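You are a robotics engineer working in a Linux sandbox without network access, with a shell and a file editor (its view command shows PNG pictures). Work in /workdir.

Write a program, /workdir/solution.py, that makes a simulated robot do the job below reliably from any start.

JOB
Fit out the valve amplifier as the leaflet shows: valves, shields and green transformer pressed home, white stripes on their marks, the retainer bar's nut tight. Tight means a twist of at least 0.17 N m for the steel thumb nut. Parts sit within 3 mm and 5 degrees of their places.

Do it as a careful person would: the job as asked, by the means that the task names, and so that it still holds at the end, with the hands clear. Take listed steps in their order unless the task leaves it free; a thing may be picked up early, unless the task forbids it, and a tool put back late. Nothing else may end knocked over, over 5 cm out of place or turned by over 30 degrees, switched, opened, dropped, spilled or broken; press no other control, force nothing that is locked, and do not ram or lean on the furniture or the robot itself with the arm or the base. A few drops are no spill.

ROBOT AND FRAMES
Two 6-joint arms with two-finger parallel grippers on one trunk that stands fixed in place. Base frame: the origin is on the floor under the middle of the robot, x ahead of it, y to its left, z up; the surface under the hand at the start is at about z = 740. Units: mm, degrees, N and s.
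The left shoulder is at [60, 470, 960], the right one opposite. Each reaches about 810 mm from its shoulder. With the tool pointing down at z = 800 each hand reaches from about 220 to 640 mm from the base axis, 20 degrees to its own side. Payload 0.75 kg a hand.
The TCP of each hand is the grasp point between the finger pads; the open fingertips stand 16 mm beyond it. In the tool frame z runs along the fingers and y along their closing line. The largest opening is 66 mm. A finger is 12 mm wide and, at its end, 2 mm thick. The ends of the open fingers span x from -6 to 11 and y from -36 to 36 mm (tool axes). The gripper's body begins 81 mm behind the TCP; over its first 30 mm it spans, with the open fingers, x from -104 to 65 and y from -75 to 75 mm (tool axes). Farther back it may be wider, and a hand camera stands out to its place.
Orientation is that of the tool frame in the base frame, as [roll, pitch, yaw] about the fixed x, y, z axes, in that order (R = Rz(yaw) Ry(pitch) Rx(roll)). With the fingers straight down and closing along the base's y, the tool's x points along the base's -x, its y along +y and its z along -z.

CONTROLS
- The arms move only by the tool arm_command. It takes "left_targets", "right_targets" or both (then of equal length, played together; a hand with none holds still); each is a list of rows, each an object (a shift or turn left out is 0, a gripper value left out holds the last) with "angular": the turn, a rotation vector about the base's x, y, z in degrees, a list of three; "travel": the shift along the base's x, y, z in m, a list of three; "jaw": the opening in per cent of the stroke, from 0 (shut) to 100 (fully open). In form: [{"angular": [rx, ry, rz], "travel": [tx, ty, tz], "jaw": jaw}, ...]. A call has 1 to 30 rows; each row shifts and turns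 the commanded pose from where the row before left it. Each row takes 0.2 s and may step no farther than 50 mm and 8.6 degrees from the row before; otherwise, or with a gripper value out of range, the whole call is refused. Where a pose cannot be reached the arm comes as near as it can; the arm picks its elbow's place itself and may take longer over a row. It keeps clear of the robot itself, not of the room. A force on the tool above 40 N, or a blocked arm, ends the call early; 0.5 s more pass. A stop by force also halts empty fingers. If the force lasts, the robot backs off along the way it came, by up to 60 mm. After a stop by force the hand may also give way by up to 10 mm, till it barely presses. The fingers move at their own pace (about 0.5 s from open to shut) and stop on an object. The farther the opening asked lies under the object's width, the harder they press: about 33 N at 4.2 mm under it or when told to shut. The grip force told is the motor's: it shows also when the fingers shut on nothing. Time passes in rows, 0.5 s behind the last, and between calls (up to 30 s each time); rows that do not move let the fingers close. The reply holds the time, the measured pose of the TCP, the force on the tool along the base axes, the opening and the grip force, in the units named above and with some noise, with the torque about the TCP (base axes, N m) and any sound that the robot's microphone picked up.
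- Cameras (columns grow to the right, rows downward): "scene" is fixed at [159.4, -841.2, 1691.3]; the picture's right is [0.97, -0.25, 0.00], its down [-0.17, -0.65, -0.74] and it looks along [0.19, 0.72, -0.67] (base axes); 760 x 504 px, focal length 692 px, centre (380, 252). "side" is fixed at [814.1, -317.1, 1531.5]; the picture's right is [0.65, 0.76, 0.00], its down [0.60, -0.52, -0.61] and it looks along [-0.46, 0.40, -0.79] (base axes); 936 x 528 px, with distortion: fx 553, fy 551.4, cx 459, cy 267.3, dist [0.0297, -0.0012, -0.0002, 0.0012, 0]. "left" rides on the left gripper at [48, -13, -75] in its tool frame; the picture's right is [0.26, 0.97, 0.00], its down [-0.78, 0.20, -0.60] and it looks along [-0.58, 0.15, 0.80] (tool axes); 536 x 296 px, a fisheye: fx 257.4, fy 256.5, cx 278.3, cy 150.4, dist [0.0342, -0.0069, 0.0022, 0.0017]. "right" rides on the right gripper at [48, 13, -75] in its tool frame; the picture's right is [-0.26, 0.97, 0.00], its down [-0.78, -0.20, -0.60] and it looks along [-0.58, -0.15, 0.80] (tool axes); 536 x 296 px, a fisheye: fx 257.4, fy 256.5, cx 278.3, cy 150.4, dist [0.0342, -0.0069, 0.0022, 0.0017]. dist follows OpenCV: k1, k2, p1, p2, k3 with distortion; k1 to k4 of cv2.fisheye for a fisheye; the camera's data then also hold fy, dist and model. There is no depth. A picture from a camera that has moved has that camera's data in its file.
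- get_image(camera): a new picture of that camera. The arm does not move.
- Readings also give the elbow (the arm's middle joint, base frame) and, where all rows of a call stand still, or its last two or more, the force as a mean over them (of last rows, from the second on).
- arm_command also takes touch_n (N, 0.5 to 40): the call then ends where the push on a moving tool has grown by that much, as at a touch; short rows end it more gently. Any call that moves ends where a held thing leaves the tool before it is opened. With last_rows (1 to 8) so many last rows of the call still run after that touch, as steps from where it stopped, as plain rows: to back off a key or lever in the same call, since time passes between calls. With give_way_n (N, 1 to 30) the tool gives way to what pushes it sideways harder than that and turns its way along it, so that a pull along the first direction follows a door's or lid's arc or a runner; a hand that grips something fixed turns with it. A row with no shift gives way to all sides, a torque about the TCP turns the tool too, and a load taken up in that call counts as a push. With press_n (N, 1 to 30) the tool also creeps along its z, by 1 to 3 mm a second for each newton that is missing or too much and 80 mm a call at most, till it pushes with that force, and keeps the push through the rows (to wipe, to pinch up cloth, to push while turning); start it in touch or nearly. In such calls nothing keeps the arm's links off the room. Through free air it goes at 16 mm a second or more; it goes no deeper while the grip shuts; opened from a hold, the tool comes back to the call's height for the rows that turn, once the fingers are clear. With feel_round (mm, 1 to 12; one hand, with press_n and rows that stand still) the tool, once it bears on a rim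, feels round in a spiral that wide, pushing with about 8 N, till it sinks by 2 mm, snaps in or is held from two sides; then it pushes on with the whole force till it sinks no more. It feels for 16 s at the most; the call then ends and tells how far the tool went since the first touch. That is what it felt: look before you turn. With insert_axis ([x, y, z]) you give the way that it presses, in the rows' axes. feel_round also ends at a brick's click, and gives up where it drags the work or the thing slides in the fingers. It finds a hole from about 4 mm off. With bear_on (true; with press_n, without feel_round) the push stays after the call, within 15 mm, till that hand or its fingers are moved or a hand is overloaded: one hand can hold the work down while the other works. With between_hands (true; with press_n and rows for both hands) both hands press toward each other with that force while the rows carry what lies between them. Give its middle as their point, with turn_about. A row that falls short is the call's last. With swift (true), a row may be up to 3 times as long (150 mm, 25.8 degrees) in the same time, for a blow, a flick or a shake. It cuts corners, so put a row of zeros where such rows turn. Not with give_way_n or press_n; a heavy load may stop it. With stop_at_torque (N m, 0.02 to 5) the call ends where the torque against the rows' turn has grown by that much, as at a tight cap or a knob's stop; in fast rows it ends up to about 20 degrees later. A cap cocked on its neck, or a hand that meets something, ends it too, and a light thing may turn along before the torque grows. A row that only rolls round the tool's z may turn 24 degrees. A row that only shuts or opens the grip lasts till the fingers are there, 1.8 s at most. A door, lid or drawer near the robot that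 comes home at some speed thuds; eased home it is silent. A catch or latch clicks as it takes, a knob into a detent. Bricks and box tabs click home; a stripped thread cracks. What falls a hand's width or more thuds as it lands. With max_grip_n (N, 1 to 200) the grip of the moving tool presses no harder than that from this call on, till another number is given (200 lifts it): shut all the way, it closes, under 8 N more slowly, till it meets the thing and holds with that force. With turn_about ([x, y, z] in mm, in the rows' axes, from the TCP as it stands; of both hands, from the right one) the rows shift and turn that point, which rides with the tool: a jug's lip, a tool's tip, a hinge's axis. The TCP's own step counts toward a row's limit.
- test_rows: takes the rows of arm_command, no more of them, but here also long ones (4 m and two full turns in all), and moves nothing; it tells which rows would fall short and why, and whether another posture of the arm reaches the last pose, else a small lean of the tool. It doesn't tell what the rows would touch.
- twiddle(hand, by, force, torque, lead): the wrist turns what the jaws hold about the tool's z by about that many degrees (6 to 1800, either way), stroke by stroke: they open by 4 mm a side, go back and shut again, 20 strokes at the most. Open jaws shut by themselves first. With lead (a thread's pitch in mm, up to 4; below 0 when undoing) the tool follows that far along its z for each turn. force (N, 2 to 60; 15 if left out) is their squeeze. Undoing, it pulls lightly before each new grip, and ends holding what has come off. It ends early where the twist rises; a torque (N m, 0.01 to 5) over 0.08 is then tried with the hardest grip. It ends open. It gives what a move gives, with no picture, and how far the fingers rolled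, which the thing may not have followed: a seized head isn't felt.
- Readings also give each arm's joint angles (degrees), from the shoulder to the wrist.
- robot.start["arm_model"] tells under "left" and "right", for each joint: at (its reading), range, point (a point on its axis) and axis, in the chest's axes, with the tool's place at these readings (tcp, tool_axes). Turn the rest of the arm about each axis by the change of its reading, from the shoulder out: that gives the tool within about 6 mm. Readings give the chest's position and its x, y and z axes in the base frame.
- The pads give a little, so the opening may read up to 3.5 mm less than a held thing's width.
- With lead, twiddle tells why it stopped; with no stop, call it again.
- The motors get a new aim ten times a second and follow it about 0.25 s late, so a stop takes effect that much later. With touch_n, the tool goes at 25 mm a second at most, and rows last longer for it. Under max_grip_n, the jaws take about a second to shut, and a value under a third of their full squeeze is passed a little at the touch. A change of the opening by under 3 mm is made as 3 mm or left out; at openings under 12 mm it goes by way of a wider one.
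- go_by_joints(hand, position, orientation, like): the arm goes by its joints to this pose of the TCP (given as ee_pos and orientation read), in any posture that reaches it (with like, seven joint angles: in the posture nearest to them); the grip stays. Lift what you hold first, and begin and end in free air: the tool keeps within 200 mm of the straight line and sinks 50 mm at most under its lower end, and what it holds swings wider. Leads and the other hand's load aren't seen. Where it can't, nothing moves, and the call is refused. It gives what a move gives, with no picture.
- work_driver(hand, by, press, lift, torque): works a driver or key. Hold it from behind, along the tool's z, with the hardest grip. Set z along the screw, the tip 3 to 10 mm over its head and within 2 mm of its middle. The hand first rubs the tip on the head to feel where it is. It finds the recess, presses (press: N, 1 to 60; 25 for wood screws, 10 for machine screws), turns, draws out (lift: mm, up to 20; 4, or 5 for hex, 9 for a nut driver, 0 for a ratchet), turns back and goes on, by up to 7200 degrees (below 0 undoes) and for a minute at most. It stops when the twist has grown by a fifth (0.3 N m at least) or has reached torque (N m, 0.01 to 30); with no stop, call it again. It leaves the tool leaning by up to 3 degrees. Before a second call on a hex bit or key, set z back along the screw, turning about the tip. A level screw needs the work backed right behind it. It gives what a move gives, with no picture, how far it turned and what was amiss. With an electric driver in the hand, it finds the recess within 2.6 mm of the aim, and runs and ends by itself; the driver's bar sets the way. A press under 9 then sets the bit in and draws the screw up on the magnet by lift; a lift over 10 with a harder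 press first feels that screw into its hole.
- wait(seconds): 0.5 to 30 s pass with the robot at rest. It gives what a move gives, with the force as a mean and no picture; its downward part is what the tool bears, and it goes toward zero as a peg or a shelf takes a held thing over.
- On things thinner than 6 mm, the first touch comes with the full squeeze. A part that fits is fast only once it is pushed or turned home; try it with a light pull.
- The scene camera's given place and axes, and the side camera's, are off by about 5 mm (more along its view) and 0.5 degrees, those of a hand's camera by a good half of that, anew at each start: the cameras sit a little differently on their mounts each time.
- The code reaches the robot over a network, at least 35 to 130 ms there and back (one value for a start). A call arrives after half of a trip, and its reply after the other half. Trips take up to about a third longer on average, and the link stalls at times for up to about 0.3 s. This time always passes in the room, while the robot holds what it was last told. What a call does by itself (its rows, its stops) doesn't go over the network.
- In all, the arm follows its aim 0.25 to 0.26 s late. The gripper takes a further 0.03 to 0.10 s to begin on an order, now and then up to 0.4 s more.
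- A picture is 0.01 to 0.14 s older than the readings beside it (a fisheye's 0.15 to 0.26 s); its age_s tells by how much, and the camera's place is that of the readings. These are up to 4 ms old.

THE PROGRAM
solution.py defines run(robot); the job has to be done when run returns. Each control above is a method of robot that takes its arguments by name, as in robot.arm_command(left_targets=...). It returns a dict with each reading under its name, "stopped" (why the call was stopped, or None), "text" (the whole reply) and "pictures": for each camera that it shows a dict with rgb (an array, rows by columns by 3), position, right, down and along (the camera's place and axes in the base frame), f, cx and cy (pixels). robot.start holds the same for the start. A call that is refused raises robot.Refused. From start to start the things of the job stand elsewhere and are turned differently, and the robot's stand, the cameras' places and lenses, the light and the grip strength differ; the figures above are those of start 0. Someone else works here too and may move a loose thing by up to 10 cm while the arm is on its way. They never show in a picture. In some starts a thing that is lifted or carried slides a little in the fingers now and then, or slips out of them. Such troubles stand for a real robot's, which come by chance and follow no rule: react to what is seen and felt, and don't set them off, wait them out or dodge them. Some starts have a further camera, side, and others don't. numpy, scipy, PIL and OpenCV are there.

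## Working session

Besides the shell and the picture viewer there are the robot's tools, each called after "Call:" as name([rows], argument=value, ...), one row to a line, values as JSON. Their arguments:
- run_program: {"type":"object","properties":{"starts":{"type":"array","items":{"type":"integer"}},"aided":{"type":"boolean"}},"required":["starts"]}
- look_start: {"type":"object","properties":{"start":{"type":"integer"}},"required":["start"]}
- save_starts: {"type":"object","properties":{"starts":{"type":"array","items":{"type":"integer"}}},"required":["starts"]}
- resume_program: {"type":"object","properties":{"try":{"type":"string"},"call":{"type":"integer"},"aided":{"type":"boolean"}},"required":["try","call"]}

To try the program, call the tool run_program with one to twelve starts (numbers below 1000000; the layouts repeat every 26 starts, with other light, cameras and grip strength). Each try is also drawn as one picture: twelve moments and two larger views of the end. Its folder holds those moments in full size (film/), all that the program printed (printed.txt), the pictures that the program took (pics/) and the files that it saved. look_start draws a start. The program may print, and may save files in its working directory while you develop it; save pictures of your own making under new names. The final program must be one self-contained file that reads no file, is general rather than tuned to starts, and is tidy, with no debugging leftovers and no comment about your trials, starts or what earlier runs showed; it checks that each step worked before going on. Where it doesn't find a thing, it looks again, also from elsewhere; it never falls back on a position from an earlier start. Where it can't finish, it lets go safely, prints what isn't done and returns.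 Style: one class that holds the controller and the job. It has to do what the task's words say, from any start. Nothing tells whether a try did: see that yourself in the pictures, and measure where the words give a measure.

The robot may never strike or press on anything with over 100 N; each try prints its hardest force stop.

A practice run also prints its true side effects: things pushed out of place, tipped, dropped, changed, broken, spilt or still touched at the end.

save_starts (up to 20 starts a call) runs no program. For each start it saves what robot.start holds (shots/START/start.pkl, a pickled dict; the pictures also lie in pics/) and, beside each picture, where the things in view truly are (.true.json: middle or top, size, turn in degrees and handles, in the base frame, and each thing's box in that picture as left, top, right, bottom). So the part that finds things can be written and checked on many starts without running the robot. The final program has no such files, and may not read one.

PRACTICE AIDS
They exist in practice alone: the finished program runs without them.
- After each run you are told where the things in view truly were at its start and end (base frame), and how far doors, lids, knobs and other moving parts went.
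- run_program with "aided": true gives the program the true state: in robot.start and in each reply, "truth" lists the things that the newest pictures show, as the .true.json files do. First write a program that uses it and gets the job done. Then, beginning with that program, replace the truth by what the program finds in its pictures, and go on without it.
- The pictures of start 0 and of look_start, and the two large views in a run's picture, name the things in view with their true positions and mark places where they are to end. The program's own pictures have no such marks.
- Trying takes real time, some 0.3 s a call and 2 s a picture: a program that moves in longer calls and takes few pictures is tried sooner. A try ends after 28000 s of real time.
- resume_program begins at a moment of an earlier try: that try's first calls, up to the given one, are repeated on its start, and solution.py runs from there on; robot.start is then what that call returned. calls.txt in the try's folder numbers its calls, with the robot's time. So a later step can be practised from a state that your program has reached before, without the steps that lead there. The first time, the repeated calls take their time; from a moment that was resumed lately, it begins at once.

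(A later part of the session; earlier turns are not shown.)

```bash
cd /workdir; awk '/#207 next_move/,/#344 next_move/' runs/052_start50/printed.txt | cut -c1-200 | head -60; echo; awk '/#122 next_move/,/#286 next_move/' runs/052_start51/printed.txt | cut -c1-200 | head -60; cat dev/tr5.py
```

```text
  #207 next_move(0) ==== large (74.0, 41.0): large at [321.,-52.,740.] right merit 8.6 lean 30 head -152 h 59 aside None t 374
  #213 confirm(0) v0 score 1.01 moved [0.3,-1.4,-0.] z 740.0 tilt [0.2,-0.3]
  #220 confirm(0) v1 score 0.86 moved [-0.8,0.9,-1.1] z 738.9 tilt [0.4,-0.4]
  #220 read_stripe(0) doubt 0.9 dir -17.7 true (-18.0, 0)
  #221 settle(1) MISS [-0.8,-1.,0.4]
  #224 inspect(1) v2 share 0.69/0.69 change [-0.,-0.3,-0.2,1.5,-0.] gap 31.4
  #227 inspect(1) v3 share 0.55/0.65 change [-0.1,0.2,-0.5,-1.1,0.] gap 31.4
  #227 sight_again(0) fit 0.65 share 0.99 n 137 off [0.2,0.4,0.5] [0.3,-0.3,0.1] | true-est (tool x,y,z) [-6.5,0.5,3.1] tilt 1 est [-2.,-1.8]
  #229 inspect(1) v4 share 0.39/0.57 change [-0.4,-1.,-0.5,-0.5,0.1] gap 31.4 SLIP [4.2,-0.3,-3.8]
  #229 sight_again(0) fit 0.57 share 0.89 n 251 off [0.3,0.5,0.4] [0.2,-0.5,-0.] | true-est (tool x,y,z) [-3.2,1.2,1.2] tilt 2 est [-1.5,2.9]
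  #234 aim_over(2) [1.9,1.1,8.1]
  #238 touch_down(4) [-1.,0.1,2.3]
  #240 seek(2) True [-1.8,-2.2,-9.5]
  #242 touch_down(2) [0.4,0.5,0.6]
  #243 inspect(1) v5 share 0.57/0.54 change [0.1,-0.6,-0.9,0.6,-0.1] gap 31.4
  #243 read_stripe(0) doubt 1.4 dir 179.5 true (-180.0, 5)
  #244 swivel(1) -7.2 turn -0.3 off [0.3,0.4,-0.6] Tz -0.01
  #245 inspect(1) v6 share 0.54/0.52 change [0.,-0.4,-0.2,0.1,-0.1] gap 31.4
  #245 read_stripe(0) doubt 1.4 dir 172.0 true (172.0, 6)
  #247 touch_down(2) [0.5,0.3,1.8]
   STOPPED 253 stopped in row 3 (right hand): the force on the tool passed its limit at 40 N (the reading
  #254 press(7) False [17.1,14.2,40.3] turn -0.8 from -0.2
  advance raised: the large valve did not snap in
large valve: the large valve did not snap in
dump m5 call 257 t 448.7
  #257 lookout(0) large right score 1.05
  #259 sight_again(0) fit 0.52 share 0.84 n 82 off [1.7,0.2,0.7] [0.1,0.1,-0.1]
  #259 read_stripe(0) doubt 12.0 dir 171.5 true (173.0, 0)
  #259 next_move(0) ==== large (74.0, 41.0): large at [580.,-59.,833.] right merit 9.2 lean 40 head 51 h 44 aside None t 452
  #262 sight_again(0) fit 0.20 share 0.74 n 148 off [0.2,-0.3,0.5] [-0.2,-0.2,-0.1]
  #269 sight_again(0) fit 0.20 share 0.73 n 241 off [0.2,-0.2,0.5] [-0.1,-0.3,-0.]
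  #269 read_stripe(0) doubt 45.0 dir 13.5 true (173.0, 0)
  advance raised: the fingers did not close on the large valve
large valve: the fingers did not close on the large valve
dump m6 call 272 t 472.4
  #344 confirm(0) v25 score 1.05 moved [0.2,-0.8,-0.8] z 750.7 tilt [-0.4,-0.5]
  #344 confirm(0) v26 score 1.19 moved [0.1,-1.7,-1.] z 750.2 tilt [0.2,0.6]
  #344 confirm(0) v31 score 1.14 moved [-0.3,-0.3,-0.1] z 739.9 tilt [0.6,0.2]
  #344 confirm(0) v26 score 1.10 moved [-0.2,-0.4,0.4] z 740.2 tilt [0.3,0.3]
  #344 confirm(0) v26 score 1.16 moved [-0.3,-0.1,0.3] z 740.6 tilt [0.2,0.1]
  #344 confirm(0) v31 score 0.91 moved [0.1,0.1,0.4] z 740.8 tilt [-0.3,-0.1]
  #344 confirm(0) v25 score 0.84 moved [0.5,-1.3,-0.1] z 740.2 tilt [-0.1,0.1]
  #344 confirm(0) v29 score 0.82 moved [0.8,-1.4,-1.3] z 739.4 tilt [-0.3,0.4]
  #344 confirm(0) v31 score 1.03 moved [0.3,-0.2,-0.3] z 739.8 tilt [0.1,0.]
  #344 read_stripe(0) doubt 45.0 dir 102.4 true (13.0, 90)
  #344 look_again(72) bar[355.,-169.,751.]1.05 green[438.,-216.,750.]1.19 shield[420.,23.,740.]1.14 shield[404.,89.,740.]1.10 shield[375.,155.,741.]1.16 small[306.,85.,741.]0.91 small[359.,-257.,740.]
  #344 next_move(0) ==== large (74.0, 41.0): large at [641.,93.,754.] left merit -27.1 lean -110 head -165 h 44 aside [288.,-19.,756.] t 552

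  #122 next_move(0) ==== large (74.0, 41.0): large at [643.,-44.,740.] right merit 3.1 lean 60 head 62 h 74 aside None t 197
  #125 confirm(0) v0 score 1.05 moved [0.1,0.1,-0.3] z 740.0 tilt [0.1,-0.]
  #134 confirm(0) v1 score 0.95 moved [-0.4,-1.6,0.4] z 740.4 tilt [0.1,-0.1]
  #134 read_stripe(0) doubt 0.9 dir -133.6 true (-134.0, 0)
  #135 settle(1) MISS [0.8,0.9,2.]
  #138 inspect(1) v2 share 0.76/0.76 change [-0.,-0.2,0.5,0.3,-0.] gap 31.3
  #140 inspect(1) v3 share 0.73/0.69 change [-0.3,0.,0.4,0.,0.1] gap 31.3
  #140 sight_again(0) fit 0.69 share 0.88 n 198 off [-0.4,-0.9,-0.2] [-0.4,0.1,-0.1] | true-est (tool x,y,z) [-0.,-0.7,-0.3] tilt 25 est [-23.8,2.9]
  #142 inspect(1) v4 share 0.65/0.64 change [-0.1,0.,0.4,-0.2,0.] gap 31.3
  #142 sight_again(0) fit 0.64 share 0.80 n 227 off [-0.4,-1.2,-0.3] [-0.7,0.2,-0.1] | true-est (tool x,y,z) [1.6,-0.2,-0.3] tilt 0 est [0.6,-0.3]
  #152 aim_over(6) [1.4,1.2,9.8]
  #157 touch_down(5) [-0.9,1.6,4.9]
  #159 seek(2) True [-0.5,-0.7,-5.9]
  #162 touch_down(3) [-0.1,-0.4,2.4]
  #163 inspect(1) v5 share 0.64/0.67 change [0.,-0.4,-0.1,0.3,0.] gap 31.3
  #163 read_stripe(0) doubt 1.1 dir -117.2 true (-117.0, 2)
  #164 swivel(1) -30.0 turn 37.8 off [-1.8,-2.1,-2.4] Tz 0.30
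  #174 regrip(10) 50 gap 31.3
  #175 swivel(1) -37.8 turn -0.2 off [1.8,2.1,-1.3] Tz 0.35
  #176 inspect(1) v6 share 0.67/0.74 change [0.1,0.,-0.4,-0.4,0.] gap 31.3
  #176 read_stripe(0) doubt 1.5 dir 175.1 true (176.0, 4)
  #176 touch_down(0) [2.3,1.9,0.4]
   STOPPED 182 stopped in row 3 (right hand): the force on the tool passed its limit at 40 N (the reading
  #183 press(7) False [21.7,18.,45.5] turn -0.7 from -0.2
  advance raised: the large valve did not snap in
large valve: the large valve did not snap in
dump m2 call 186 t 287.6
  #186 lookout(0) large right score 1.03
  #188 sight_again(0) fit 0.74 share 0.74 n 82 off [1.1,1.2,0.4] [-0.1,-0.1,0.7]
  #188 read_stripe(0) doubt 45.0 dir 2.7 true (175.0, 0)
  #188 lookout(0) large right score 0.72
  #191 sight_again(0) fit 0.22 share 0.66 n 94 off [0.1,0.6,1.3] [-0.8,0.,0.9]
  #191 read_stripe(0) doubt 45.0 dir 62.7 true (175.0, 0)
  #191 lookout(0) large left score 0.79
  #196 sight_again(0) fit 0.20 share 0.87 n 233 off [0.4,0.6,1.] [0.3,-0.4,-0.1]
  #196 read_stripe(0) doubt 45.0 dir 96.7 true (175.0, 0)
  #196 next_move(0) ==== large (74.0, 41.0): large at [547.,-64.,842.] right merit 9.5 lean 30 head 52 h 59 aside None t 318
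  #202 sight_again(0) fit 0.17 share 0.78 n 162 off [2.6,1.8,0.1] [-0.3,0.5,0.5]
  #210 sight_again(0) fit 0.17 share 0.61 n 194 off [2.4,1.7,0.1] [-0.4,0.4,0.4]
  #210 read_stripe(0) doubt 45.0 dir 94.7 true (175.0, 0)
  advance raised: the fingers did not close on the large valve
large valve: the fingers did not close on the large valve
dump m3 call 214 t 349.0
  #286 confirm(0) v25 score 0.93 moved [0.5,-0.2,-0.7] z 749.8 tilt [-0.1,-0.7]
  #286 confirm(0) v28 score 1.05 moved [0.,-0.3,0.4] z 749.1 tilt [-0.6,0.5]
  #286 confirm(0) v31 score 1.09 moved [-0.4,0.1,0.2] z 740.3 tilt [0.2,-0.2]
  #286 confirm(0) v25 score 1.14 moved [-0.6,-0.3,1.2] z 741.5 tilt [0.4,0.3]
  #286 confirm(0) v26 score 1.16 moved [-0.6,-0.,0.5] z 740.9 tilt [0.2,-0.]
  #286 confirm(0) v25 score 0.94 moved [-0.1,0.6,-0.3] z 739.6 tilt [0.4,-0.3]
  #286 confirm(0) v31 score 0.89 moved [-0.2,0.4,0.2] z 740.4 tilt [0.1,-0.4]
  #286 confirm(0) v25 score 0.72 moved [-0.,-0.1,2.] z 738.8 tilt [0.2,0.]
  #286 confirm(0) v30 score 1.04 moved [-0.2,0.1,0.3] z 741.1 tilt [0.1,0.1]
  #286 read_stripe(0) doubt 6.6 dir 119.6 true (-149.0, 90)
  #286 look_again(72) bar[366.,-175.,750.]0.93 green[440.,-225.,749.]1.05 shield[387.,-12.,740.]1.09 shield[348.,106.,742.]1.14 shield[375.,161.,741.]1.16 small[319.,-108.,740.]0.94 small[386.,-80.,74
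  #286 next_move(0) ==== large (74.0, 41.0): large at [594.,-46.,756.] right merit -33.1 lean 140 head 31 h 44 aside [269.,-23.,756.] t 429
from lib import *
import re
run=sys.argv[1]; a,b=int(sys.argv[2]),int(sys.argv[3])
D=[(n,int(c)) for n,c in re.findall(r'dump (\S+) call (\d+)',open(f'/workdir/runs/{run}/printed.txt').read())]
name=next(n for n,c in D if c>=b); F,d=get(f'/workdir/runs/{run}/{name}.pkl'); print(name)
V=[v for v in d['views']]; ins=None; amp=None
imgs=[e for e in d['log'] if e[1]=='get_image']
for (n,_,kw,r),v in zip(imgs,V):
    if n<=a and getattr(v,'held',None): ins=((v.held[1]-v.tool[0])@v.tool[1], v.tool[1].T@v.held[2]); tag=v.tag
    if n<=a and getattr(v,'amp',None): amp=v.amp
print('view',tag); f=lambda v,n=1:' '.join(f'%6.{n}f'%x for x in v)
for n,name,kw,r in d['log']:
    if n>b or n<a: continue
    if name=='get_image':
        T=r.get('truth') or []; print(n,'image',[(t['name'][:7],t['centre'],t['tilt']) for t in T if t['centre'][2]>815 and 'ampl' not in t['name']]); continue
    side='left' if 'left_targets' in kw else 'right'; arm=F.arms[side]
    F.take_readings(r); P,A=F.tool_pose(arm); rows=kw.get(arm.side+'_targets',[]); foot=P+A@ins[0]
    q=min([s for v in SOCKETS.values() for s in v]+[POST],key=lambda s:np.linalg.norm(F.on_amp(*s,DECK,amp)[:2]-foot[:2])); R=spin(2,bearing(A[:,1])-90)
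    rel=(foot-F.on_amp(*q,RIM,amp))@R; up=(A@ins[1])[:,2]-amp[1][:,2]
    print(n,side[0],'%2d'%len(rows),'cmd',f(sum(np.array(x['travel'])*1000 for x in rows)@R),'| foot',f(rel),'tilt',f(np.degrees(up@R)[:2]),'| Fz %5.1f'%r[side+'_force'][2],'| tq/k',f(tq_of(F,arm)/STIFFNESS,2),'gap',arm.gap,*[l for l in r['text'].split('\n') if 'heard' in l], (r['stopped'] or '')[:30])
```

```bash
cd /workdir/dev; export PYTHONPATH=$PYTHONPATH:.; python3 tr5.py 052_start50 229 256 2>&1 | cut -c1-220; python3 tr5.py 052_start51 142 186 2>&1 | cut -c1-220
```

```text
m5
view 4
229 image [('large v', [578.0, -58.0, 867.0], 2), ('large v', [592.0, 18.0, 840.0], 0)]
230 r  4 cmd    5.0    0.2   15.6 | foot   -1.5   -0.2   -1.5 tilt    0.5   -0.0 | Fz  -2.8 | tq/k  -0.04  -1.53   0.14  -0.09  -0.52  -0.02 gap 31.4 
231 r  3 cmd    1.9   -0.0    5.8 | foot    0.1   -0.2    3.1 tilt    0.4   -0.0 | Fz  -7.2 | tq/k  -0.00  -1.38  -0.29  -0.08   0.50  -0.05 gap 31.4 
232 r  2 cmd   -1.2    0.1   -0.7 | foot   -1.0    0.2    6.1 tilt    0.8    0.0 | Fz  -5.2 | tq/k   0.12  -1.17  -0.22  -0.11   0.08  -0.08 gap 31.4 
233 r  4 cmd   -0.7    1.1   -0.6 | foot   -0.8   -1.2    6.3 tilt    0.7    0.1 | Fz  -6.4 | tq/k   0.46  -1.39  -0.19   0.10   0.47   0.09 gap 31.4 
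234 r  4 cmd    0.9    0.6    0.6 | foot    2.1   -0.5    8.1 tilt    0.2    0.3 | Fz  -3.1 | tq/k  -0.18  -1.11   0.08   0.22   0.31   0.24 gap 31.4 
235 r  3 cmd   -3.0    0.3  -30.0 | foot   -1.2    1.5    3.4 tilt    1.0   -0.1 | Fz  -1.3 | tq/k   0.16   0.57  -0.27   0.20   0.45   0.10 gap 31.4 
236 r  3 cmd   -0.6    0.1   -4.9 | foot   -2.3    2.0   -0.3 tilt    1.4   -0.2 | Fz   0.1 | tq/k   0.06   0.83  -0.20  -0.05   0.44   0.01 gap 31.4 
237 r  3 cmd   -0.5    0.0   -3.9 | foot   -0.5    1.7   -0.6 tilt    1.0   -0.1 | Fz   7.1 | tq/k   0.06   1.12   0.34  -0.03  -0.66   0.05 gap 31.4 
238 r  3 cmd   -0.8    0.1   -6.3 | foot   -0.6    0.7   -1.2 tilt    1.1    0.2 | Fz   4.9 | tq/k   0.32   1.28   0.15  -0.06   0.03  -0.07 gap 31.4 
239 r  2 cmd    0.5   -0.5   -0.3 | foot   -2.3   -0.3   -8.6 tilt    1.7    0.1 | Fz   3.9 | tq/k   0.05   0.66   0.13  -0.01  -0.54   0.03 gap 31.4 
240 r  2 cmd   -0.8   -2.6    0.3 | foot   -2.8   -0.3   -9.5 tilt    1.7    0.2 | Fz   2.9 | tq/k   0.18   0.59   0.14   0.15  -0.06   0.13 gap 31.4 
241 r  3 cmd    0.7   -0.1   -5.3 | foot   -2.4   -0.2   -9.8 tilt    1.6    0.1 | Fz   6.2 | tq/k  -0.25   1.37   0.09   0.17  -0.67   0.18 gap 31.4 
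242 r  3 cmd   -1.9    0.2   -5.0 | foot   -2.2   -0.2   -9.9 tilt    1.7   -0.0 | Fz   4.6 | tq/k  -0.08   1.59   0.04   0.14   0.38   0.13 gap 31.4 
243 image [('large v', [581.0, -58.0, 841.0], 5), ('large v', [592.0, 18.0, 840.0], 0)]
244 r  4 cmd   -0.5    2.3   26.5 | foot   -1.8   -0.4   -9.6 tilt    0.2    0.8 | Fz  -1.9 | tq/k   0.13  -1.12   0.27  -0.24  -0.11  -0.17 gap 31.4 
245 image [('large v', [579.0, -58.0, 842.0], 6), ('large v', [592.0, 18.0, 840.0], 0)]
246 r  3 cmd   -3.3   -0.3  -25.0 | foot   -1.7   -0.1   -9.8 tilt    0.1    0.8 | Fz   7.6 | tq/k   0.25   1.18   0.54  -0.31  -0.24  -0.24 gap 31.4 
247 r  3 cmd   -0.7   -0.1   -4.8 | foot   -1.7   -0.2   -9.9 tilt    0.1    0.7 | Fz   9.8 | tq/k   0.27   1.75   0.54  -0.05  -0.41  -0.05 gap 31.4 
248 r  3 cmd   -2.5   -0.9   -9.2 | foot   -1.7   -0.0  -10.0 tilt    0.2    0.6 | Fz  11.5 | tq/k   0.11   2.48   0.59   0.00   0.15  -0.00 gap 31.4 
249 r  3 cmd   -4.9   -0.4  -14.5 | foot   -1.8    0.1  -10.1 tilt    0.2    0.4 | Fz  15.4 | tq/k   0.25   3.65   0.73  -0.06   0.60  -0.15 gap 31.4 
250 r  3 cmd   -3.9   -0.3  -10.8 | foot   -2.0   -0.1  -10.2 tilt    0.3    0.5 | Fz  18.2 | tq/k   0.02   4.12   0.98  -0.12   0.76  -0.16 gap 31.4 
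251 r  3 cmd   -4.1   -0.3  -10.7 | foot   -2.4    0.1  -10.3 tilt    0.5    0.3 | Fz  24.6 | tq/k   0.22   4.95   1.30  -0.17  -0.20  -0.22 gap 31.4 
252 r  3 cmd   -4.3   -0.4  -10.6 | foot   -2.6    0.0  -10.5 tilt    0.5    0.5 | Fz  27.5 | tq/k   0.08   5.93   1.50  -0.44   0.69  -0.33 gap 31.4 
253 r  3 cmd   -4.5   -0.3  -10.5 | foot   -2.2   -0.4   -9.8 tilt    0.3    0.5 | Fz  -0.3 | tq/k  -0.17  -0.08  -0.13   0.07  -0.42   0.06 gap 31.4 stopped in row 3 (right hand):
254 r  3 cmd   17.7    1.4   69.2 | foot   19.9    1.2   30.6 tilt   -3.9    0.1 | Fz  -7.3 | tq/k  -0.04  -1.48  -0.29   0.13   0.43   0.14 gap 31.4 
255 r  2 cmd   -4.6   -0.3  -19.7 | foot   15.7    2.2   29.1 tilt   -2.8   -0.1 | Fz  -4.2 | tq/k   0.03  -0.53  -0.20   0.18   0.46   0.11 gap 31.4 
256 r  2 cmd    0.0    0.0    0.0 | foot   15.2   -8.7   30.1 tilt   -2.6    0.6 | Fz  -3.0 | tq/k   0.79  -0.06  -0.19  -0.16   0.45  -0.08 gap 56.8 
m2
view 4
142 image [('large v', [540.0, -67.0, 858.0], 0), ('large v', [546.0, 5.0, 840.0], 0)]
143 r  3 cmd   -1.9   -2.8   -6.9 | foot   -2.4    1.8    2.9 tilt    0.4   -0.5 | Fz   1.7 | tq/k  -0.10   0.60  -0.40  -0.14   0.50  -0.10 gap 31.3 
144 r  2 cmd    4.7   -1.5   24.3 | foot   -1.2    0.5    3.3 tilt    0.3   -0.6 | Fz  -5.8 | tq/k   0.07  -1.20  -0.29   0.13  -0.45   0.06 gap 31.3 
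145 r  2 cmd    0.7    0.2    0.9 | foot    0.3    0.4    3.2 tilt    0.5   -0.3 | Fz  -6.8 | tq/k   0.22  -1.40  -0.30  -0.16  -0.45  -0.16 gap 31.3 
146 r  2 cmd   -2.4   -1.3    1.6 | foot   -0.4    0.6    4.2 tilt    0.5   -0.5 | Fz  -7.1 | tq/k  -0.09  -1.31  -0.38   0.18   0.50   0.10 gap 31.3 
147 r  4 cmd    2.3    1.8   -0.2 | foot   -1.0   -3.1    5.2 tilt    0.4    0.1 | Fz  -7.2 | tq/k   0.17  -1.42  -0.18   0.11   0.53   0.05 gap 31.3 
148 r  4 cmd    0.8    1.0    0.2 | foot    1.4    0.1    6.8 tilt    0.4   -0.2 | Fz  -6.8 | tq/k  -0.06  -1.22  -0.36   0.31   0.47   0.35 gap 31.3 
149 r  4 cmd   -0.1   -0.6   -0.0 | foot    2.4   -2.7    9.8 tilt    0.3   -0.1 | Fz  -6.4 | tq/k   0.03  -1.09  -0.43  -0.05   0.49   0.03 gap 31.3 
150 r  4 cmd   -0.5    0.3   -0.1 | foot    2.1   -3.9   10.3 tilt   -0.1    0.5 | Fz  -7.7 | tq/k   0.11  -1.71   0.12   0.19   0.48   0.12 gap 31.3 
151 r  4 cmd   -0.4    0.8   -0.1 | foot    1.8   -0.6    9.4 tilt    0.2    0.1 | Fz  -5.7 | tq/k  -0.03  -1.37   0.22   0.20   0.14   0.10 gap 31.3 
152 r  4 cmd   -0.1   -0.5   -0.0 | foot    1.5   -1.1    9.8 tilt    0.1    0.2 | Fz  -6.0 | tq/k   0.24  -1.21  -0.06   0.19   0.47   0.21 gap 31.3 
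153 r  3 cmd   -1.8    2.2  -25.9 | foot    0.9   -0.7    8.7 tilt    0.3    0.1 | Fz   2.4 | tq/k   0.06   0.59  -0.04  -0.09   0.17  -0.04 gap 31.3 
154 r  3 cmd   -0.3    0.3   -3.1 | foot    1.1    0.1    5.9 tilt    0.3   -0.1 | Fz   4.1 | tq/k   0.16   0.77   0.14   0.22  -0.46   0.19 gap 31.3 
155 r  3 cmd   -0.4    0.5   -4.5 | foot    0.9    1.2    1.4 tilt    0.4   -0.6 | Fz   4.5 | tq/k   0.04   0.96   0.05   0.37   0.42   0.14 gap 31.3 
156 r  3 cmd   -0.4    0.4   -4.0 | foot    1.2    1.2    1.4 tilt    0.3   -0.7 | Fz   6.9 | tq/k   0.16   1.31   0.18   0.34  -0.12   0.01 gap 31.3 
157 r  3 cmd   -0.4    0.4   -3.6 | foot    1.4    1.2    1.4 tilt    0.3   -0.9 | Fz   9.0 | tq/k   0.31   1.85   0.01   0.13  -0.15  -0.09 gap 31.3 
158 r  2 cmd   -0.3   -2.6    1.4 | foot   -0.8    0.5   -5.7 tilt    0.9   -1.0 | Fz   3.1 | tq/k  -0.09   0.68  -0.07  -0.21  -0.45   0.06 gap 31.3 
159 r  2 cmd   -1.2   -0.3    0.7 | foot   -0.8    0.4   -5.9 tilt    0.9   -1.0 | Fz   1.8 | tq/k  -0.19   0.52   0.03  -0.22   0.42   0.16 gap 31.3 
160 r  3 cmd    0.7    1.0   -6.3 | foot   -1.5    0.4   -8.0 tilt    1.2   -1.1 | Fz   4.5 | tq/k   0.15   1.07  -0.18  -0.17  -0.02   0.11 gap 31.3 
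161 r  3 cmd    0.0    0.6   -2.2 | foot   -1.2    0.4   -8.1 tilt    1.1   -1.2 | Fz   6.8 | tq/k   0.21   1.36   0.11   0.28  -0.20   0.17 gap 31.3 
162 r  3 cmd   -0.5    0.2   -2.8 | foot   -1.2    0.4   -8.1 tilt    1.1   -1.2 | Fz   8.1 | tq/k   0.29   1.59   0.19   0.23  -0.29   0.13 gap 31.3 
163 image [('large v', [540.0, -68.0, 841.0], 2), ('large v', [546.0, 5.0, 840.0], 0)]
164 r  8 cmd    8.8    7.0   35.3 | foot   -4.1   -0.5  -10.0 tilt    0.5    0.4 | Fz  -7.6 | tq/k   0.17  -1.34   0.22   0.16  -0.47   0.21 gap 31.3 
165 r  2 cmd   -1.6   -1.2  -15.9 | foot   -4.3   -0.6   -9.5 tilt    0.4    0.4 | Fz   2.9 | tq/k  -0.26   0.49   0.02  -0.05   0.47  -0.00 gap 31.3 
166 r  2 cmd    0.0    0.0    0.0 | foot   -4.3   -0.5   -9.7 tilt    0.4    0.3 | Fz   3.3 | tq/k  -0.15   0.54   0.08   0.00   0.46   0.03 gap 57.4 
167 r  5 cmd    0.2   -1.8   65.1 | foot   -7.0    1.1   30.7 tilt    1.0   -0.2 | Fz  -6.3 | tq/k   0.01  -1.08  -0.30  -0.04  -0.47  -0.04 gap 57.4 
168 r  1 cmd    0.0    0.0    0.0 | foot   -6.8    0.8   31.2 tilt    0.9   -0.0 | Fz  -6.4 | tq/k  -0.07  -1.14  -0.27  -0.07  -0.40  -0.10 gap 57.4 
169 r 13 cmd  -19.2   -2.1  -38.8 | foot   -2.4    0.1   35.2 tilt   -0.1    0.5 | Fz   3.6 | tq/k  -0.13   0.61   0.19   0.26  -0.43   0.07 gap 57.4 
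170 r  5 cmd    3.9    0.6  -13.2 | foot   -1.7   -1.0   21.6 tilt    0.1    0.4 | Fz   4.1 | tq/k   0.12   0.71   0.24   0.19  -0.51   0.08 gap 57.4 
171 r  5 cmd   -0.2    3.0  -16.1 | foot   -1.6    2.3    6.0 tilt    0.0    0.1 | Fz   5.4 | tq/k   0.07   1.00   0.32   0.18  -0.46  -0.04 gap 57.4 
172 r  5 cmd    0.5   -3.0   -9.9 | foot   -2.3    3.6   -8.9 tilt    0.3   -0.7 | Fz   2.8 | tq/k  -0.12   0.67  -0.29  -0.08  -0.39  -0.07 gap 57.4 
173 r  2 cmd    0.0   -1.6   -0.2 | foot   -2.9    1.1   -9.1 tilt    0.4   -0.2 | Fz   3.8 | tq/k   0.16   0.83  -0.13   0.00  -0.48  -0.02 gap 57.4 
174 r  3 cmd    0.0    0.0    0.0 | foot   -2.5   -0.4   -9.1 tilt    0.4   -0.0 | Fz   3.5 | tq/k  -0.01   0.60   0.19   0.43  -0.53  -0.09 gap 31.3 
175 r  9 cmd    8.5   11.0   20.2 | foot    0.0   -0.8  -10.4 tilt    0.3    0.4 | Fz  -2.3 | tq/k  -0.03  -0.55   0.28   0.02  -0.53  -0.10 gap 31.3 
176 image [('large v', [541.0, -67.0, 841.0], 4), ('large v', [546.0, 5.0, 840.0], 0)]
177 r  3 cmd   -1.8   -0.5  -34.3 | foot    1.5   -0.7  -10.6 tilt    0.1    0.2 | Fz  17.7 | tq/k   0.23   3.25   0.17   0.02  -0.24  -0.15 gap 31.3 
178 r  3 cmd   -3.4    0.4  -12.9 | foot    1.7   -0.6  -10.4 tilt    0.2    0.2 | Fz  21.7 | tq/k  -0.11   4.02   0.34  -0.37  -0.83  -0.49 gap 31.3 
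179 r  3 cmd   -2.7    0.5   -9.6 | foot    2.0   -0.7  -10.4 tilt    0.1    0.3 | Fz  25.9 | tq/k  -0.18   4.74   0.63  -0.06  -0.75  -0.23 gap 31.3 
180 r  3 cmd   -2.9    0.4   -9.5 | foot    1.8   -0.6  -10.4 tilt    0.4    0.2 | Fz  28.2 | tq/k  -0.16   5.27   0.56  -0.55  -1.21  -0.61 gap 31.3 
181 r  3 cmd   -3.0    0.8   -9.4 | foot    2.2   -1.3  -10.0 tilt    0.4    0.5 | Fz  34.1 | tq/k  -0.06   6.34   0.90  -0.64  -0.05  -0.70 gap 31.3 
182 r  3 cmd   -3.1    0.7   -9.4 | foot    3.0   -1.3  -10.8 tilt    0.3    0.4 | Fz   0.0 | tq/k   0.10  -0.04   0.11   0.10   0.45   0.06 gap 31.3 stopped in row 3 (right hand):
183 r  3 cmd   15.2   -7.2   68.3 | foot   23.8   -9.6   36.6 tilt   -3.8    2.5 | Fz  -7.3 | tq/k  -0.19  -1.32  -0.38  -0.07   0.09  -0.08 gap 31.3 
184 r  2 cmd   -2.3    2.9  -17.6 | foot   20.9   -7.5   34.0 tilt   -2.8    2.1 | Fz  -2.8 | tq/k   0.05  -0.43  -0.23  -0.19   0.05  -0.18 gap 31.3 
185 r  2 cmd    0.0    0.0    0.0 | foot   20.5   -7.6   33.9 tilt   -2.5    2.2 | Fz  -2.6 | tq/k  -0.12  -0.34  -0.29  -0.09   0.14  -0.08 gap 57.4 
186 r  5 cmd   -1.3   -1.8   67.4 | foot   23.1   -6.8   91.1 tilt   -3.6    2.3 | Fz  -7.3 | tq/k   0.02  -1.21  -0.36  -0.10   0.44  -0.09 gap 57.4 
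```

```bash
cd /workdir; for s in 41 44 47 48 49 28 62 68 32; do echo "=========== $s"; grep "====\|raised\|STOPPED\|END\|HEARD.*\(pop\|thud\)\|SLIP" runs/052_start$s/printed.txt | grep -v "swivel raised.*torque" | cut -c1-170 | awk '/====/{last=$0; next} {if(last) print last; last=""; print}' | head -30; done
```

```text
=========== 41
  #147 next_move(0) ==== large (0.0, 41.0): large at [657.,-317.,740.] right merit 5.0 lean 45 head -50 h 74 aside None t 259
  advance raised: the large valve did not go into its socket
  advance raised: the large valve did not go into its socket
  #701 next_move(0) ==== nut (37.0, 41.0): nut at [348.,-103.,739.] right merit 4.3 lean 25 head 9 h 16 aside None t 1119
END {('large', (0.0, 41.0)): 2} left [] real 2889 cpu 186
=========== 44
  #69 next_move(0) ==== large (74.0, 41.0): large at [620.,43.,740.] left merit 5.6 lean 35 head -32 h 74 aside None t 116
  advance raised: the stripe of the large valve has to be looked at again
  #141 next_move(0) ==== large (74.0, 41.0): large at [475.,90.,793.] left merit 8.1 lean 10 head -91 h 59 aside None t 234
  advance raised: the stripe of the large valve has to be looked at again
  #605 next_move(0) ==== shield (-78.0, -41.0): shield at [274.,86.,740.] left merit 9.4 lean 15 head -148 h 32 aside None t 998
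   HEARD 640 ['heard: pop']
  #661 next_move(0) ==== bar (37.0, 41.0): bar at [305.,-30.,752.] left merit 6.4 lean 15 head -83 h 11 aside None t 1075
  advance raised: a retainer bar is not where it was
  next_move raised: it is not to be seen
  advance raised: it is not to be seen
  next_move raised: it is not to be seen
  advance raised: it is not to be seen
  next_move raised: it is not to be seen
  advance raised: it is not to be seen
  next_move raised: it is not to be seen
  advance raised: it is not to be seen
END {('large', (74.0, 41.0)): 2, ('bar', (37.0, 41.0)): 5} left [('bar', (37.0, 41.0)), ('nut', (37.0, 41.0))] real 2441 cpu 210
=========== 47
  #197 next_move(0) ==== green (80.0, -41.0): green at [388.,-165.,752.] right merit 10.5 lean 15 head -257 h 42 aside None t 303
   STOPPED 210 stopped in row 5 (right hand): the held thing left the tool; the commanded pose is now the
  advance raised: the right arm was stopped: stopped in row 5 (right hand): the held thing left the tool; the commanded pose is now the measured one
  inspect raised: the green transformer slipped out of the fingers
  #287 next_move(0) ==== green (80.0, -41.0): green at [387.,-166.,752.] right merit 10.5 lean 15 head -266 h 42 aside None t 424
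  #304 inspect(1) v36 share 0.25/0.61 change [0.1,-0.1,-0.6,0.7,-0.] gap 31.9 SLIP [-0.9,-0.3,2.7]
  #329 next_move(0) ==== large (74.0, 41.0): large at [625.,-138.,740.] right merit 9.8 lean 30 head 8 h 44 aside None t 486
  advance raised: the stripe of the large valve has to be looked at again
  #632 next_move(0) ==== nut (37.0, 41.0): nut at [307.,-27.,738.] left merit 5.2 lean 20 head -60 h 17 aside None t 920
END {('green', (80.0, -41.0)): 2, ('large', (74.0, 41.0)): 1} left [] real 2445 cpu 114
=========== 48
  #69 next_move(0) ==== large (74.0, 41.0): large at [636.,-70.,740.] right merit 6.7 lean 45 head 14 h 44 aside None t 117
  advance raised: the stripe of the large valve has to be looked at again
  #335 next_move(0) ==== large (0.0, 41.0): large at [469.,-96.,751.] left merit 8.8 lean 40 head -72 h 59 aside None t 512
  advance raised: the large valve did not go into its socket
  advance raised: the large valve did not go into its socket
  #624 next_move(0) ==== nut (37.0, 41.0): nut at [285.,213.,739.] left merit 6.4 lean 5 head -120 h 17 aside None t 890
   STOPPED 711 stopped in row 2 (left hand): the force on the tool passed its limit at 40 N (the readings
  swivel raised: the left arm was stopped: out of reach
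  stroke raised: the left arm was stopped: out of reach
  advance raised: the left arm was stopped: out of reach
  #745 next_move(0) ==== nut (37.0, 41.0): nut at [489.,126.,896.] left merit 9.6 lean 10 head -7 h 17 aside None t 1128
END {('large', (74.0, 41.0)): 1, ('large', (0.0, 41.0)): 2, ('nut', (37.0, 41.0)): 1} left [] real 2404 cpu 102
=========== 49
  #264 next_move(0) ==== large (74.0, 41.0): large at [604.,-122.,740.] right merit 9.8 lean 30 head -4 h 44 aside None t 445
  #281 inspect(1) v5 share 0.60/0.79 change [0.5,-0.7,0.3,-0.9,-0.1] gap 31.4 SLIP [0.,-0.9,-2.9]
  advance raised: the stripe of the large valve has to be looked at again
  #571 next_move(0) ==== nut (37.0, 41.0): nut at [254.,64.,740.] left merit 4.8 lean 20 head -134 h 17 aside None t 880
END {('large', (74.0, 41.0)): 1} left [] real 2474 cpu 121
=========== 28
  #114 next_move(0) ==== green (80.0, -41.0): green at [554.,169.,740.] left merit 8.8 lean -5 head -186 h 42 aside None t 196
  advance raised: the green transformer did not go into its socket
  advance raised: the green transformer did not go into its socket
  #366 next_move(0) ==== shield (26.0, -41.0): shield at [600.,77.,740.] left merit 8.4 lean 30 head -33 h 45 aside None t 555
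   HEARD 394 ['heard: pop']
  advance raised: a small valve popped out under its shield
  #419 inspect(1) v5 share 0.56/0.97 change [0.2,0.6,-1.5,0.3,-0.1] gap 27.2 SLIP [-1.2,1.,3.]
  #604 next_move(0) ==== bar (37.0, 41.0): bar at [306.,-30.,752.] left merit 6.4 lean 15 head -100 h 11 aside None t 885
   STOPPED 615 stopped in row 6 (left hand): the held thing left the tool; the commanded pose is now the 
  advance raised: the left arm was stopped: stopped in row 6 (left hand): the held thing left the tool; the commanded pose is now the measured one
  inspect raised: the retainer bar slipped out of the fingers
  #690 next_move(0) ==== bar (37.0, 41.0): bar at [310.,117.,749.] left merit 1.9 lean 5 head -61 h 11 aside None t 994
  #701 inspect(1) v34 share 0.31/0.56 change [0.,0.3,-0.1,0.,2.] gap 33.1 SLIP [2.7,1.4,-0.2]
  advance raised: the retainer bar did not go onto the post
  #723 inspect(1) v37 share 0.35/0.61 change [0.6,0.3,0.7,-0.3,1.3] gap 32.9 SLIP [-4.1,-1.,0.4]
  #742 next_move(0) ==== nut (37.0, 41.0): nut at [295.,163.,741.] left merit 6.6 lean 5 head -142 h 17 aside None t 1064
   STOPPED 773 stopped in row 2 (left hand): the force on the tool passed its limit at 40 N (the readings
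   STOPPED 900 stopped in row 2 (left hand): the force on the tool passed its limit at 40 N (the readings
  swivel raised: the left arm was stopped: stopped in row 2 (left hand): the force on the tool passed its limit at 40 N (the readings are from after the stop); the comman
  stroke raised: the left arm was stopped: stopped in row 2 (left hand): the force on the tool passed its limit at 40 N (the readings are from after the stop); the comman
  advance raised: the left arm was stopped: stopped in row 2 (left hand): the force on the tool passed its limit at 40 N (the readings are from after the stop); the comma
END {('green', (80.0, -41.0)): 2, ('shield', (26.0, -41.0)): 1, ('bar', (37.0, 41.0)): 3, ('nut', (37.0, 41.0)): 1} left [('nut', (37.0, 41.0))] real 2557 cpu 112
=========== 62
  #128 next_move(0) ==== large (74.0, 41.0): large at [324.,-148.,740.] left merit 1.4 lean 55 head -28 h 74 aside None t 245
  #146 inspect(1) v5 share 0.55/0.67 change [-0.,0.5,0.2,-0.8,-0.] gap 31.4 SLIP [-0.3,-1.4,-4.2]
  advance raised: the large valve did not snap in
  #246 next_move(0) ==== green (80.0, -41.0): green at [453.,-343.,752.] right merit 9.7 lean 35 head -19 h 54 aside None t 445
  #257 inspect(1) v4 share 0.50/0.93 change [0.2,-0.4,0.3,-0.4,-0.1] gap 32.0 SLIP [-2.7,-1.4,3.6]
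  advance raised: the green transformer did not go into its socket
  #491 next_move(0) ==== shield (-26.0, -41.0): shield at [366.,16.,739.] right merit 9.3 lean 15 head 47 h 32 aside None t 775
   HEARD 526 ['heard: pop']
   HEARD 537 ['heard: pop']
  #633 next_move(0) ==== bar (37.0, 41.0): bar at [392.,-157.,740.] left merit 2.6 lean 40 head -44 h 10 aside None t 975
  advance raised: the retainer bar did not go onto the post
  #684 next_move(0) ==== nut (37.0, 41.0): nut at [473.,-175.,739.] right merit 2.7 lean 45 head -1 h 15 aside None t 1042
   STOPPED 1138 stopped in row 6 (right hand): the force on the tool passed its limit at 40 N (the reading
  swivel raised: the right arm was stopped: stopped in row 6 (right hand): the force on the tool passed its limit at 40 N (the readings are from after the stop); the comm
  stroke raised: the right arm was stopped: stopped in row 6 (right hand): the force on the tool passed its limit at 40 N (the readings are from after the stop); the comm
  advance raised: the right arm was stopped: stopped in row 6 (right hand): the force on the tool passed its limit at 40 N (the readings are from after the stop); the com
  #1141 next_move(0) ==== nut (37.0, 41.0): nut at [584.,-16.,891.] right merit 1.5 lean 45 head 43 h 15 aside None t 1792
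END {('large', (74.0, 41.0)): 1, ('green', (80.0, -41.0)): 1, ('bar', (37.0, 41.0)): 1, ('nut', (37.0, 41.0)): 1} left [] real 3097 cpu 116
=========== 68
  #133 next_move(0) ==== large (0.0, 41.0): large at [457.,-83.,740.] left merit 5.1 lean 40 head -86 h 74 aside None t 248
  advance raised: the large valve did not snap in
  #304 next_move(0) ==== small (26.0, -41.0): small at [379.,-95.,741.] right merit 10.2 lean 15 head -196 h 27 aside [235.,9.,740.] t 529
   HEARD 330 ['heard: thud']
  #331 next_move(0) ==== small (26.0, -41.0): small at [235.,7.,737.] left merit 10.2 lean 15 head -168 h 35 aside None t 574
  advance raised: a small valve is not where it was
  next_move raised: it is not to be seen
  advance raised: it is not to be seen
  next_move raised: it is not to be seen
  advance raised: it is not to be seen
  #511 next_move(0) ==== green (80.0, -41.0): green at [317.,102.,740.] left merit 10.3 lean 15 head -264 h 42 aside None t 844
  next_move raised: it is not to be seen
  advance raised: it is not to be seen
  next_move raised: it is not to be seen
  advance raised: it is not to be seen
  next_move raised: it is not to be seen
  advance raised: it is not to be seen
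END {('large', (0.0, 41.0)): 1, ('small', (26.0, -41.0)): 6} left [('small', (26.0, -41.0)), ('shield', (-78.0, -41.0)), ('shield', (-26.0, -41.0)), ('shield', (26.0, -41
=========== 32
  #75 next_move(0) ==== large (74.0, 41.0): large at [647.,59.,740.] left merit -2.8 lean 45 head -27 h 44 aside [328.,115.,740.] t 136
  advance raised: the fingers met something over a large valve
  #86 next_move(0) ==== large (74.0, 41.0): large at [647.,59.,740.] left merit -4.3 lean 45 head -27 h 44 aside [328.,115.,740.] t 170
  advance raised: the fingers met something over a large valve
   STOPPED 97 stopped in row 6 (left hand): the force on the tool passed its limit at 40 N (the readings
  #169 next_move(0) ==== small (26.0, -41.0): large at [648.,59.,740.] left merit -4.6 lean -40 head -207 h 74 aside [398.,135.,740.] t 333
  advance raised: the fingers met something over a large valve
  #221 next_move(0) ==== large (0.0, 41.0): large at [648.,59.,740.] left merit -4.8 lean 45 head -57 h 44 aside [408.,-145.,740.] t 472
  advance raised: the fingers met something over a large valve
  #233 next_move(0) ==== large (0.0, 41.0): large at [647.,59.,740.] left merit -5.8 lean 45 head -27 h 44 aside [408.,-145.,740.] t 502
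  advance raised: the fingers met something over a large valve
  #351 next_move(0) ==== small (-78.0, -41.0): small at [583.,-8.,752.] right merit -18.8 lean 120 head -11 h 25 aside [408.,-117.,750.] t 731
  advance raised: neither hand can take the small valve to its place
END {('large', (74.0, 41.0)): 3, ('small', (26.0, -41.0)): 1, ('large', (0.0, 41.0)): 2, ('small', (-78.0, -41.0)): 1} left [('large', (74.0, 41.0)), ('small', (-78.0, -4
```

```bash
cd /workdir; awk '/#304 next_move/,/#335/' runs/052_start68/printed.txt | cut -c1-200 | head -24; grep -n "def find_bench" -A42 src/35_parts.py
```

```text
  #304 next_move(0) ==== small (26.0, -41.0): small at [379.,-95.,741.] right merit 10.2 lean 15 head -196 h 27 aside [235.,9.,740.] t 529
  #309 confirm(0) v0 score 0.96 moved [1.5,-1.3,-1.] z 739.9 tilt [0.1,-0.2]
  #316 confirm(0) v1 score 1.00 moved [0.4,-1.7,1.] z 740.9 tilt [0.6,0.1]
  #320 inspect(1) v2 share 0.77/0.78 change [-0.1,1.6,-0.9,0.6,-0.] gap 19.5
  #322 inspect(1) v3 share 0.65/0.62 change [0.,1.1,-0.8,-0.5,-0.] gap 19.5
  #328 touch_down(5) [0.1,-1.7,-1.2]
   HEARD 330 ['heard: thud']
  #331 advance(27) state vaam:822/-175 lava:840/-174 smva:824 smva:824
dump m8 call 331 t 573.8
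  #331 next_move(0) ==== small (26.0, -41.0): small at [235.,7.,737.] left merit 10.2 lean 15 head -168 h 35 aside None t 574
  #336 confirm(0) v0 score 0.34 moved [0.,0.,0.] z 737.0 tilt [0.,0.]
  advance raised: a small valve is not where it was
small valve: a small valve is not where it was
dump m9 call 337 t 595.1
  #409 confirm(0) v29 score 1.04 moved [-0.3,0.4,0.7] z 752.7 tilt [0.5,-0.3]
  #409 confirm(0) v30 score 1.31 moved [0.4,0.,0.1] z 739.4 tilt [-0.3,-0.5]
  #409 confirm(0) v31 score 1.12 moved [1.1,1.4,0.5] z 740.4 tilt [0.2,0.1]
  #409 confirm(0) v31 score 1.18 moved [-0.1,-0.3,0.3] z 739.6 tilt [0.2,0.2]
  #409 confirm(0) v30 score 1.11 moved [-0.2,-0.3,-0.4] z 739.2 tilt [0.3,0.4]
  #409 confirm(0) v31 score 1.16 moved [-0.1,-0.5,-0.1] z 739.4 tilt [0.3,0.7]
  #409 confirm(0) v31 score 1.10 moved [-0.1,-0.5,0.3] z 739.9 tilt [-0.,0.]
  #409 look_again(72) bar[333.,-149.,753.]1.04 green[317.,103.,739.]1.31 large[348.,-32.,740.]1.12 shield[320.,28.,740.]1.18 shield[313.,217.,739.]1.11 shield[395.,148.,739.]1.16 nut[371.,29.,740.]1.1
  next_move raised: it is not to be seen
  advance raised: it is not to be seen
112:    def find_bench(self, views):
113-        """Finds the bay between the two tapes, the bench's front edge and the foot of the leaflet."""
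114-        xs, ys = np.arange(200.0, 800.0, 3.0), self.amp[0][1] + np.arange(-480.0, 400.0, 2.0)
115-        light = np.minimum(self.consensus(views, "light", self.grid(xs, ys, TABLE)), 2.0)
116-        ridge = np.clip(light - np.maximum(np.roll(light, 6, 1), np.roll(light, -6, 1)), 0.0, 0.2)[(xs > 290) & (xs < 650)].mean(0)
117-        pairs = np.interp(ys - BAY_HALF, ys, ridge) + np.interp(ys + BAY_HALF, ys, ridge)
118-        self.middle = ys[np.argmax(pairs * (np.abs(ys - self.amp[0][1]) < 170.0))]
119-        bay = light[:, np.abs(ys - self.middle) < 170.0]
120-        self.front = xs[np.argmax(np.mean(np.abs(bay - 1.0) < 0.22, axis=1) > 0.5)]
121-        paper = (np.mean(bay > 1.15, axis=1) > 0.3) & (xs > 600.0)
122-        self.back = xs[paper.argmax()] - 4.0 if paper.any() else 740.0
123-
124-    def home_in(self, views, kind, foot, frame, step, count, solids):
125-        """The best match among the poses a few steps aside of this one; the nearer ones are preferred a little."""
126-        tell, steps = TELLTALES[kind][0], step * np.arange(-count, count + 1.0)
127-        turns = np.arange(-15.0, 16.0, 5.0) if frame[2, 2] < 0.7 else np.arange(-4.0, 5.0, 2.0) if kind == "bar" else np.zeros(1)
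128-        frames = np.tile(spin(2, turns) @ frame, (len(steps) ** 2, 1, 1))
129-        shifts = np.repeat(self.grid(steps, steps, 0.0).reshape(-1, 3), len(turns), axis=0)
130-        feet = foot + shifts + tell * (frame[:, 2] - frames[:, :, 2])
131-        best = np.argmax(self.match(views, kind, feet, frames, max(step, 2.0), solids) - 0.006 * np.linalg.norm(shifts, axis=1))
132-        return feet[best], frames[best]
133-
134-    def cap_signs(self, views, foot, frame, solids):
135-        """Evidence that a lying small valve has its cap where this pose has it: that end is the darker one."""
136-        patch = self.grid(np.linspace(17.5, 22.0, 4), np.linspace(-5.0, 5.0, 5), 0.0).reshape(-1, 3) @ spin(2, bearing(frame[:, 2])).T
137-        middle, total = foot + SMALL_MIDDLE * frame[:, 2], 0.0
138-        for view in views:
139-            shades = []
140-            for points in (middle + patch, middle - patch):
141-                pixels = self.project(view, points)
142-                seen = (self.sample(self.layer(view, "open"), pixels) > 0.99) & self.in_sight(view.place, points, solids)
143-                shades += [np.log(np.median(self.sample(self.layer(view, "light"), pixels[seen])) + 0.1)] if seen.mean() > 0.6 else []
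144-            trust = (1.0 - (unit(middle - view.place) @ frame[:, 2]) ** 2) ** 3 * min(200.0 / np.linalg.norm(middle - view.place), 1.5)
145-            total += trust * np.clip(shades[1] - shades[0], -0.4, 0.4) if len(shades) == 2 else 0.0
146-        return total
147-
148-    def refine(self, views, kind, foot, frame, step, count, spread, solids, sense=0.0):
149-        """A thing's pose and score from a guess that may be some steps off.
150-
151-        One that lies is also tried end for end; `sense` is the evidence so far that it lies the guessed way round."""
152-        guesses, fits, lying = [(foot, frame, sense)], [], frame[2, 2] < 0.7
153-        if lying:
154-            guesses.append((foot + (2.0 * SMALL_MIDDLE if kind == "small" else SHAPES[kind].height + 5.0) * frame[:, 2], spin(2, 180.0) @ frame, -sense))
```

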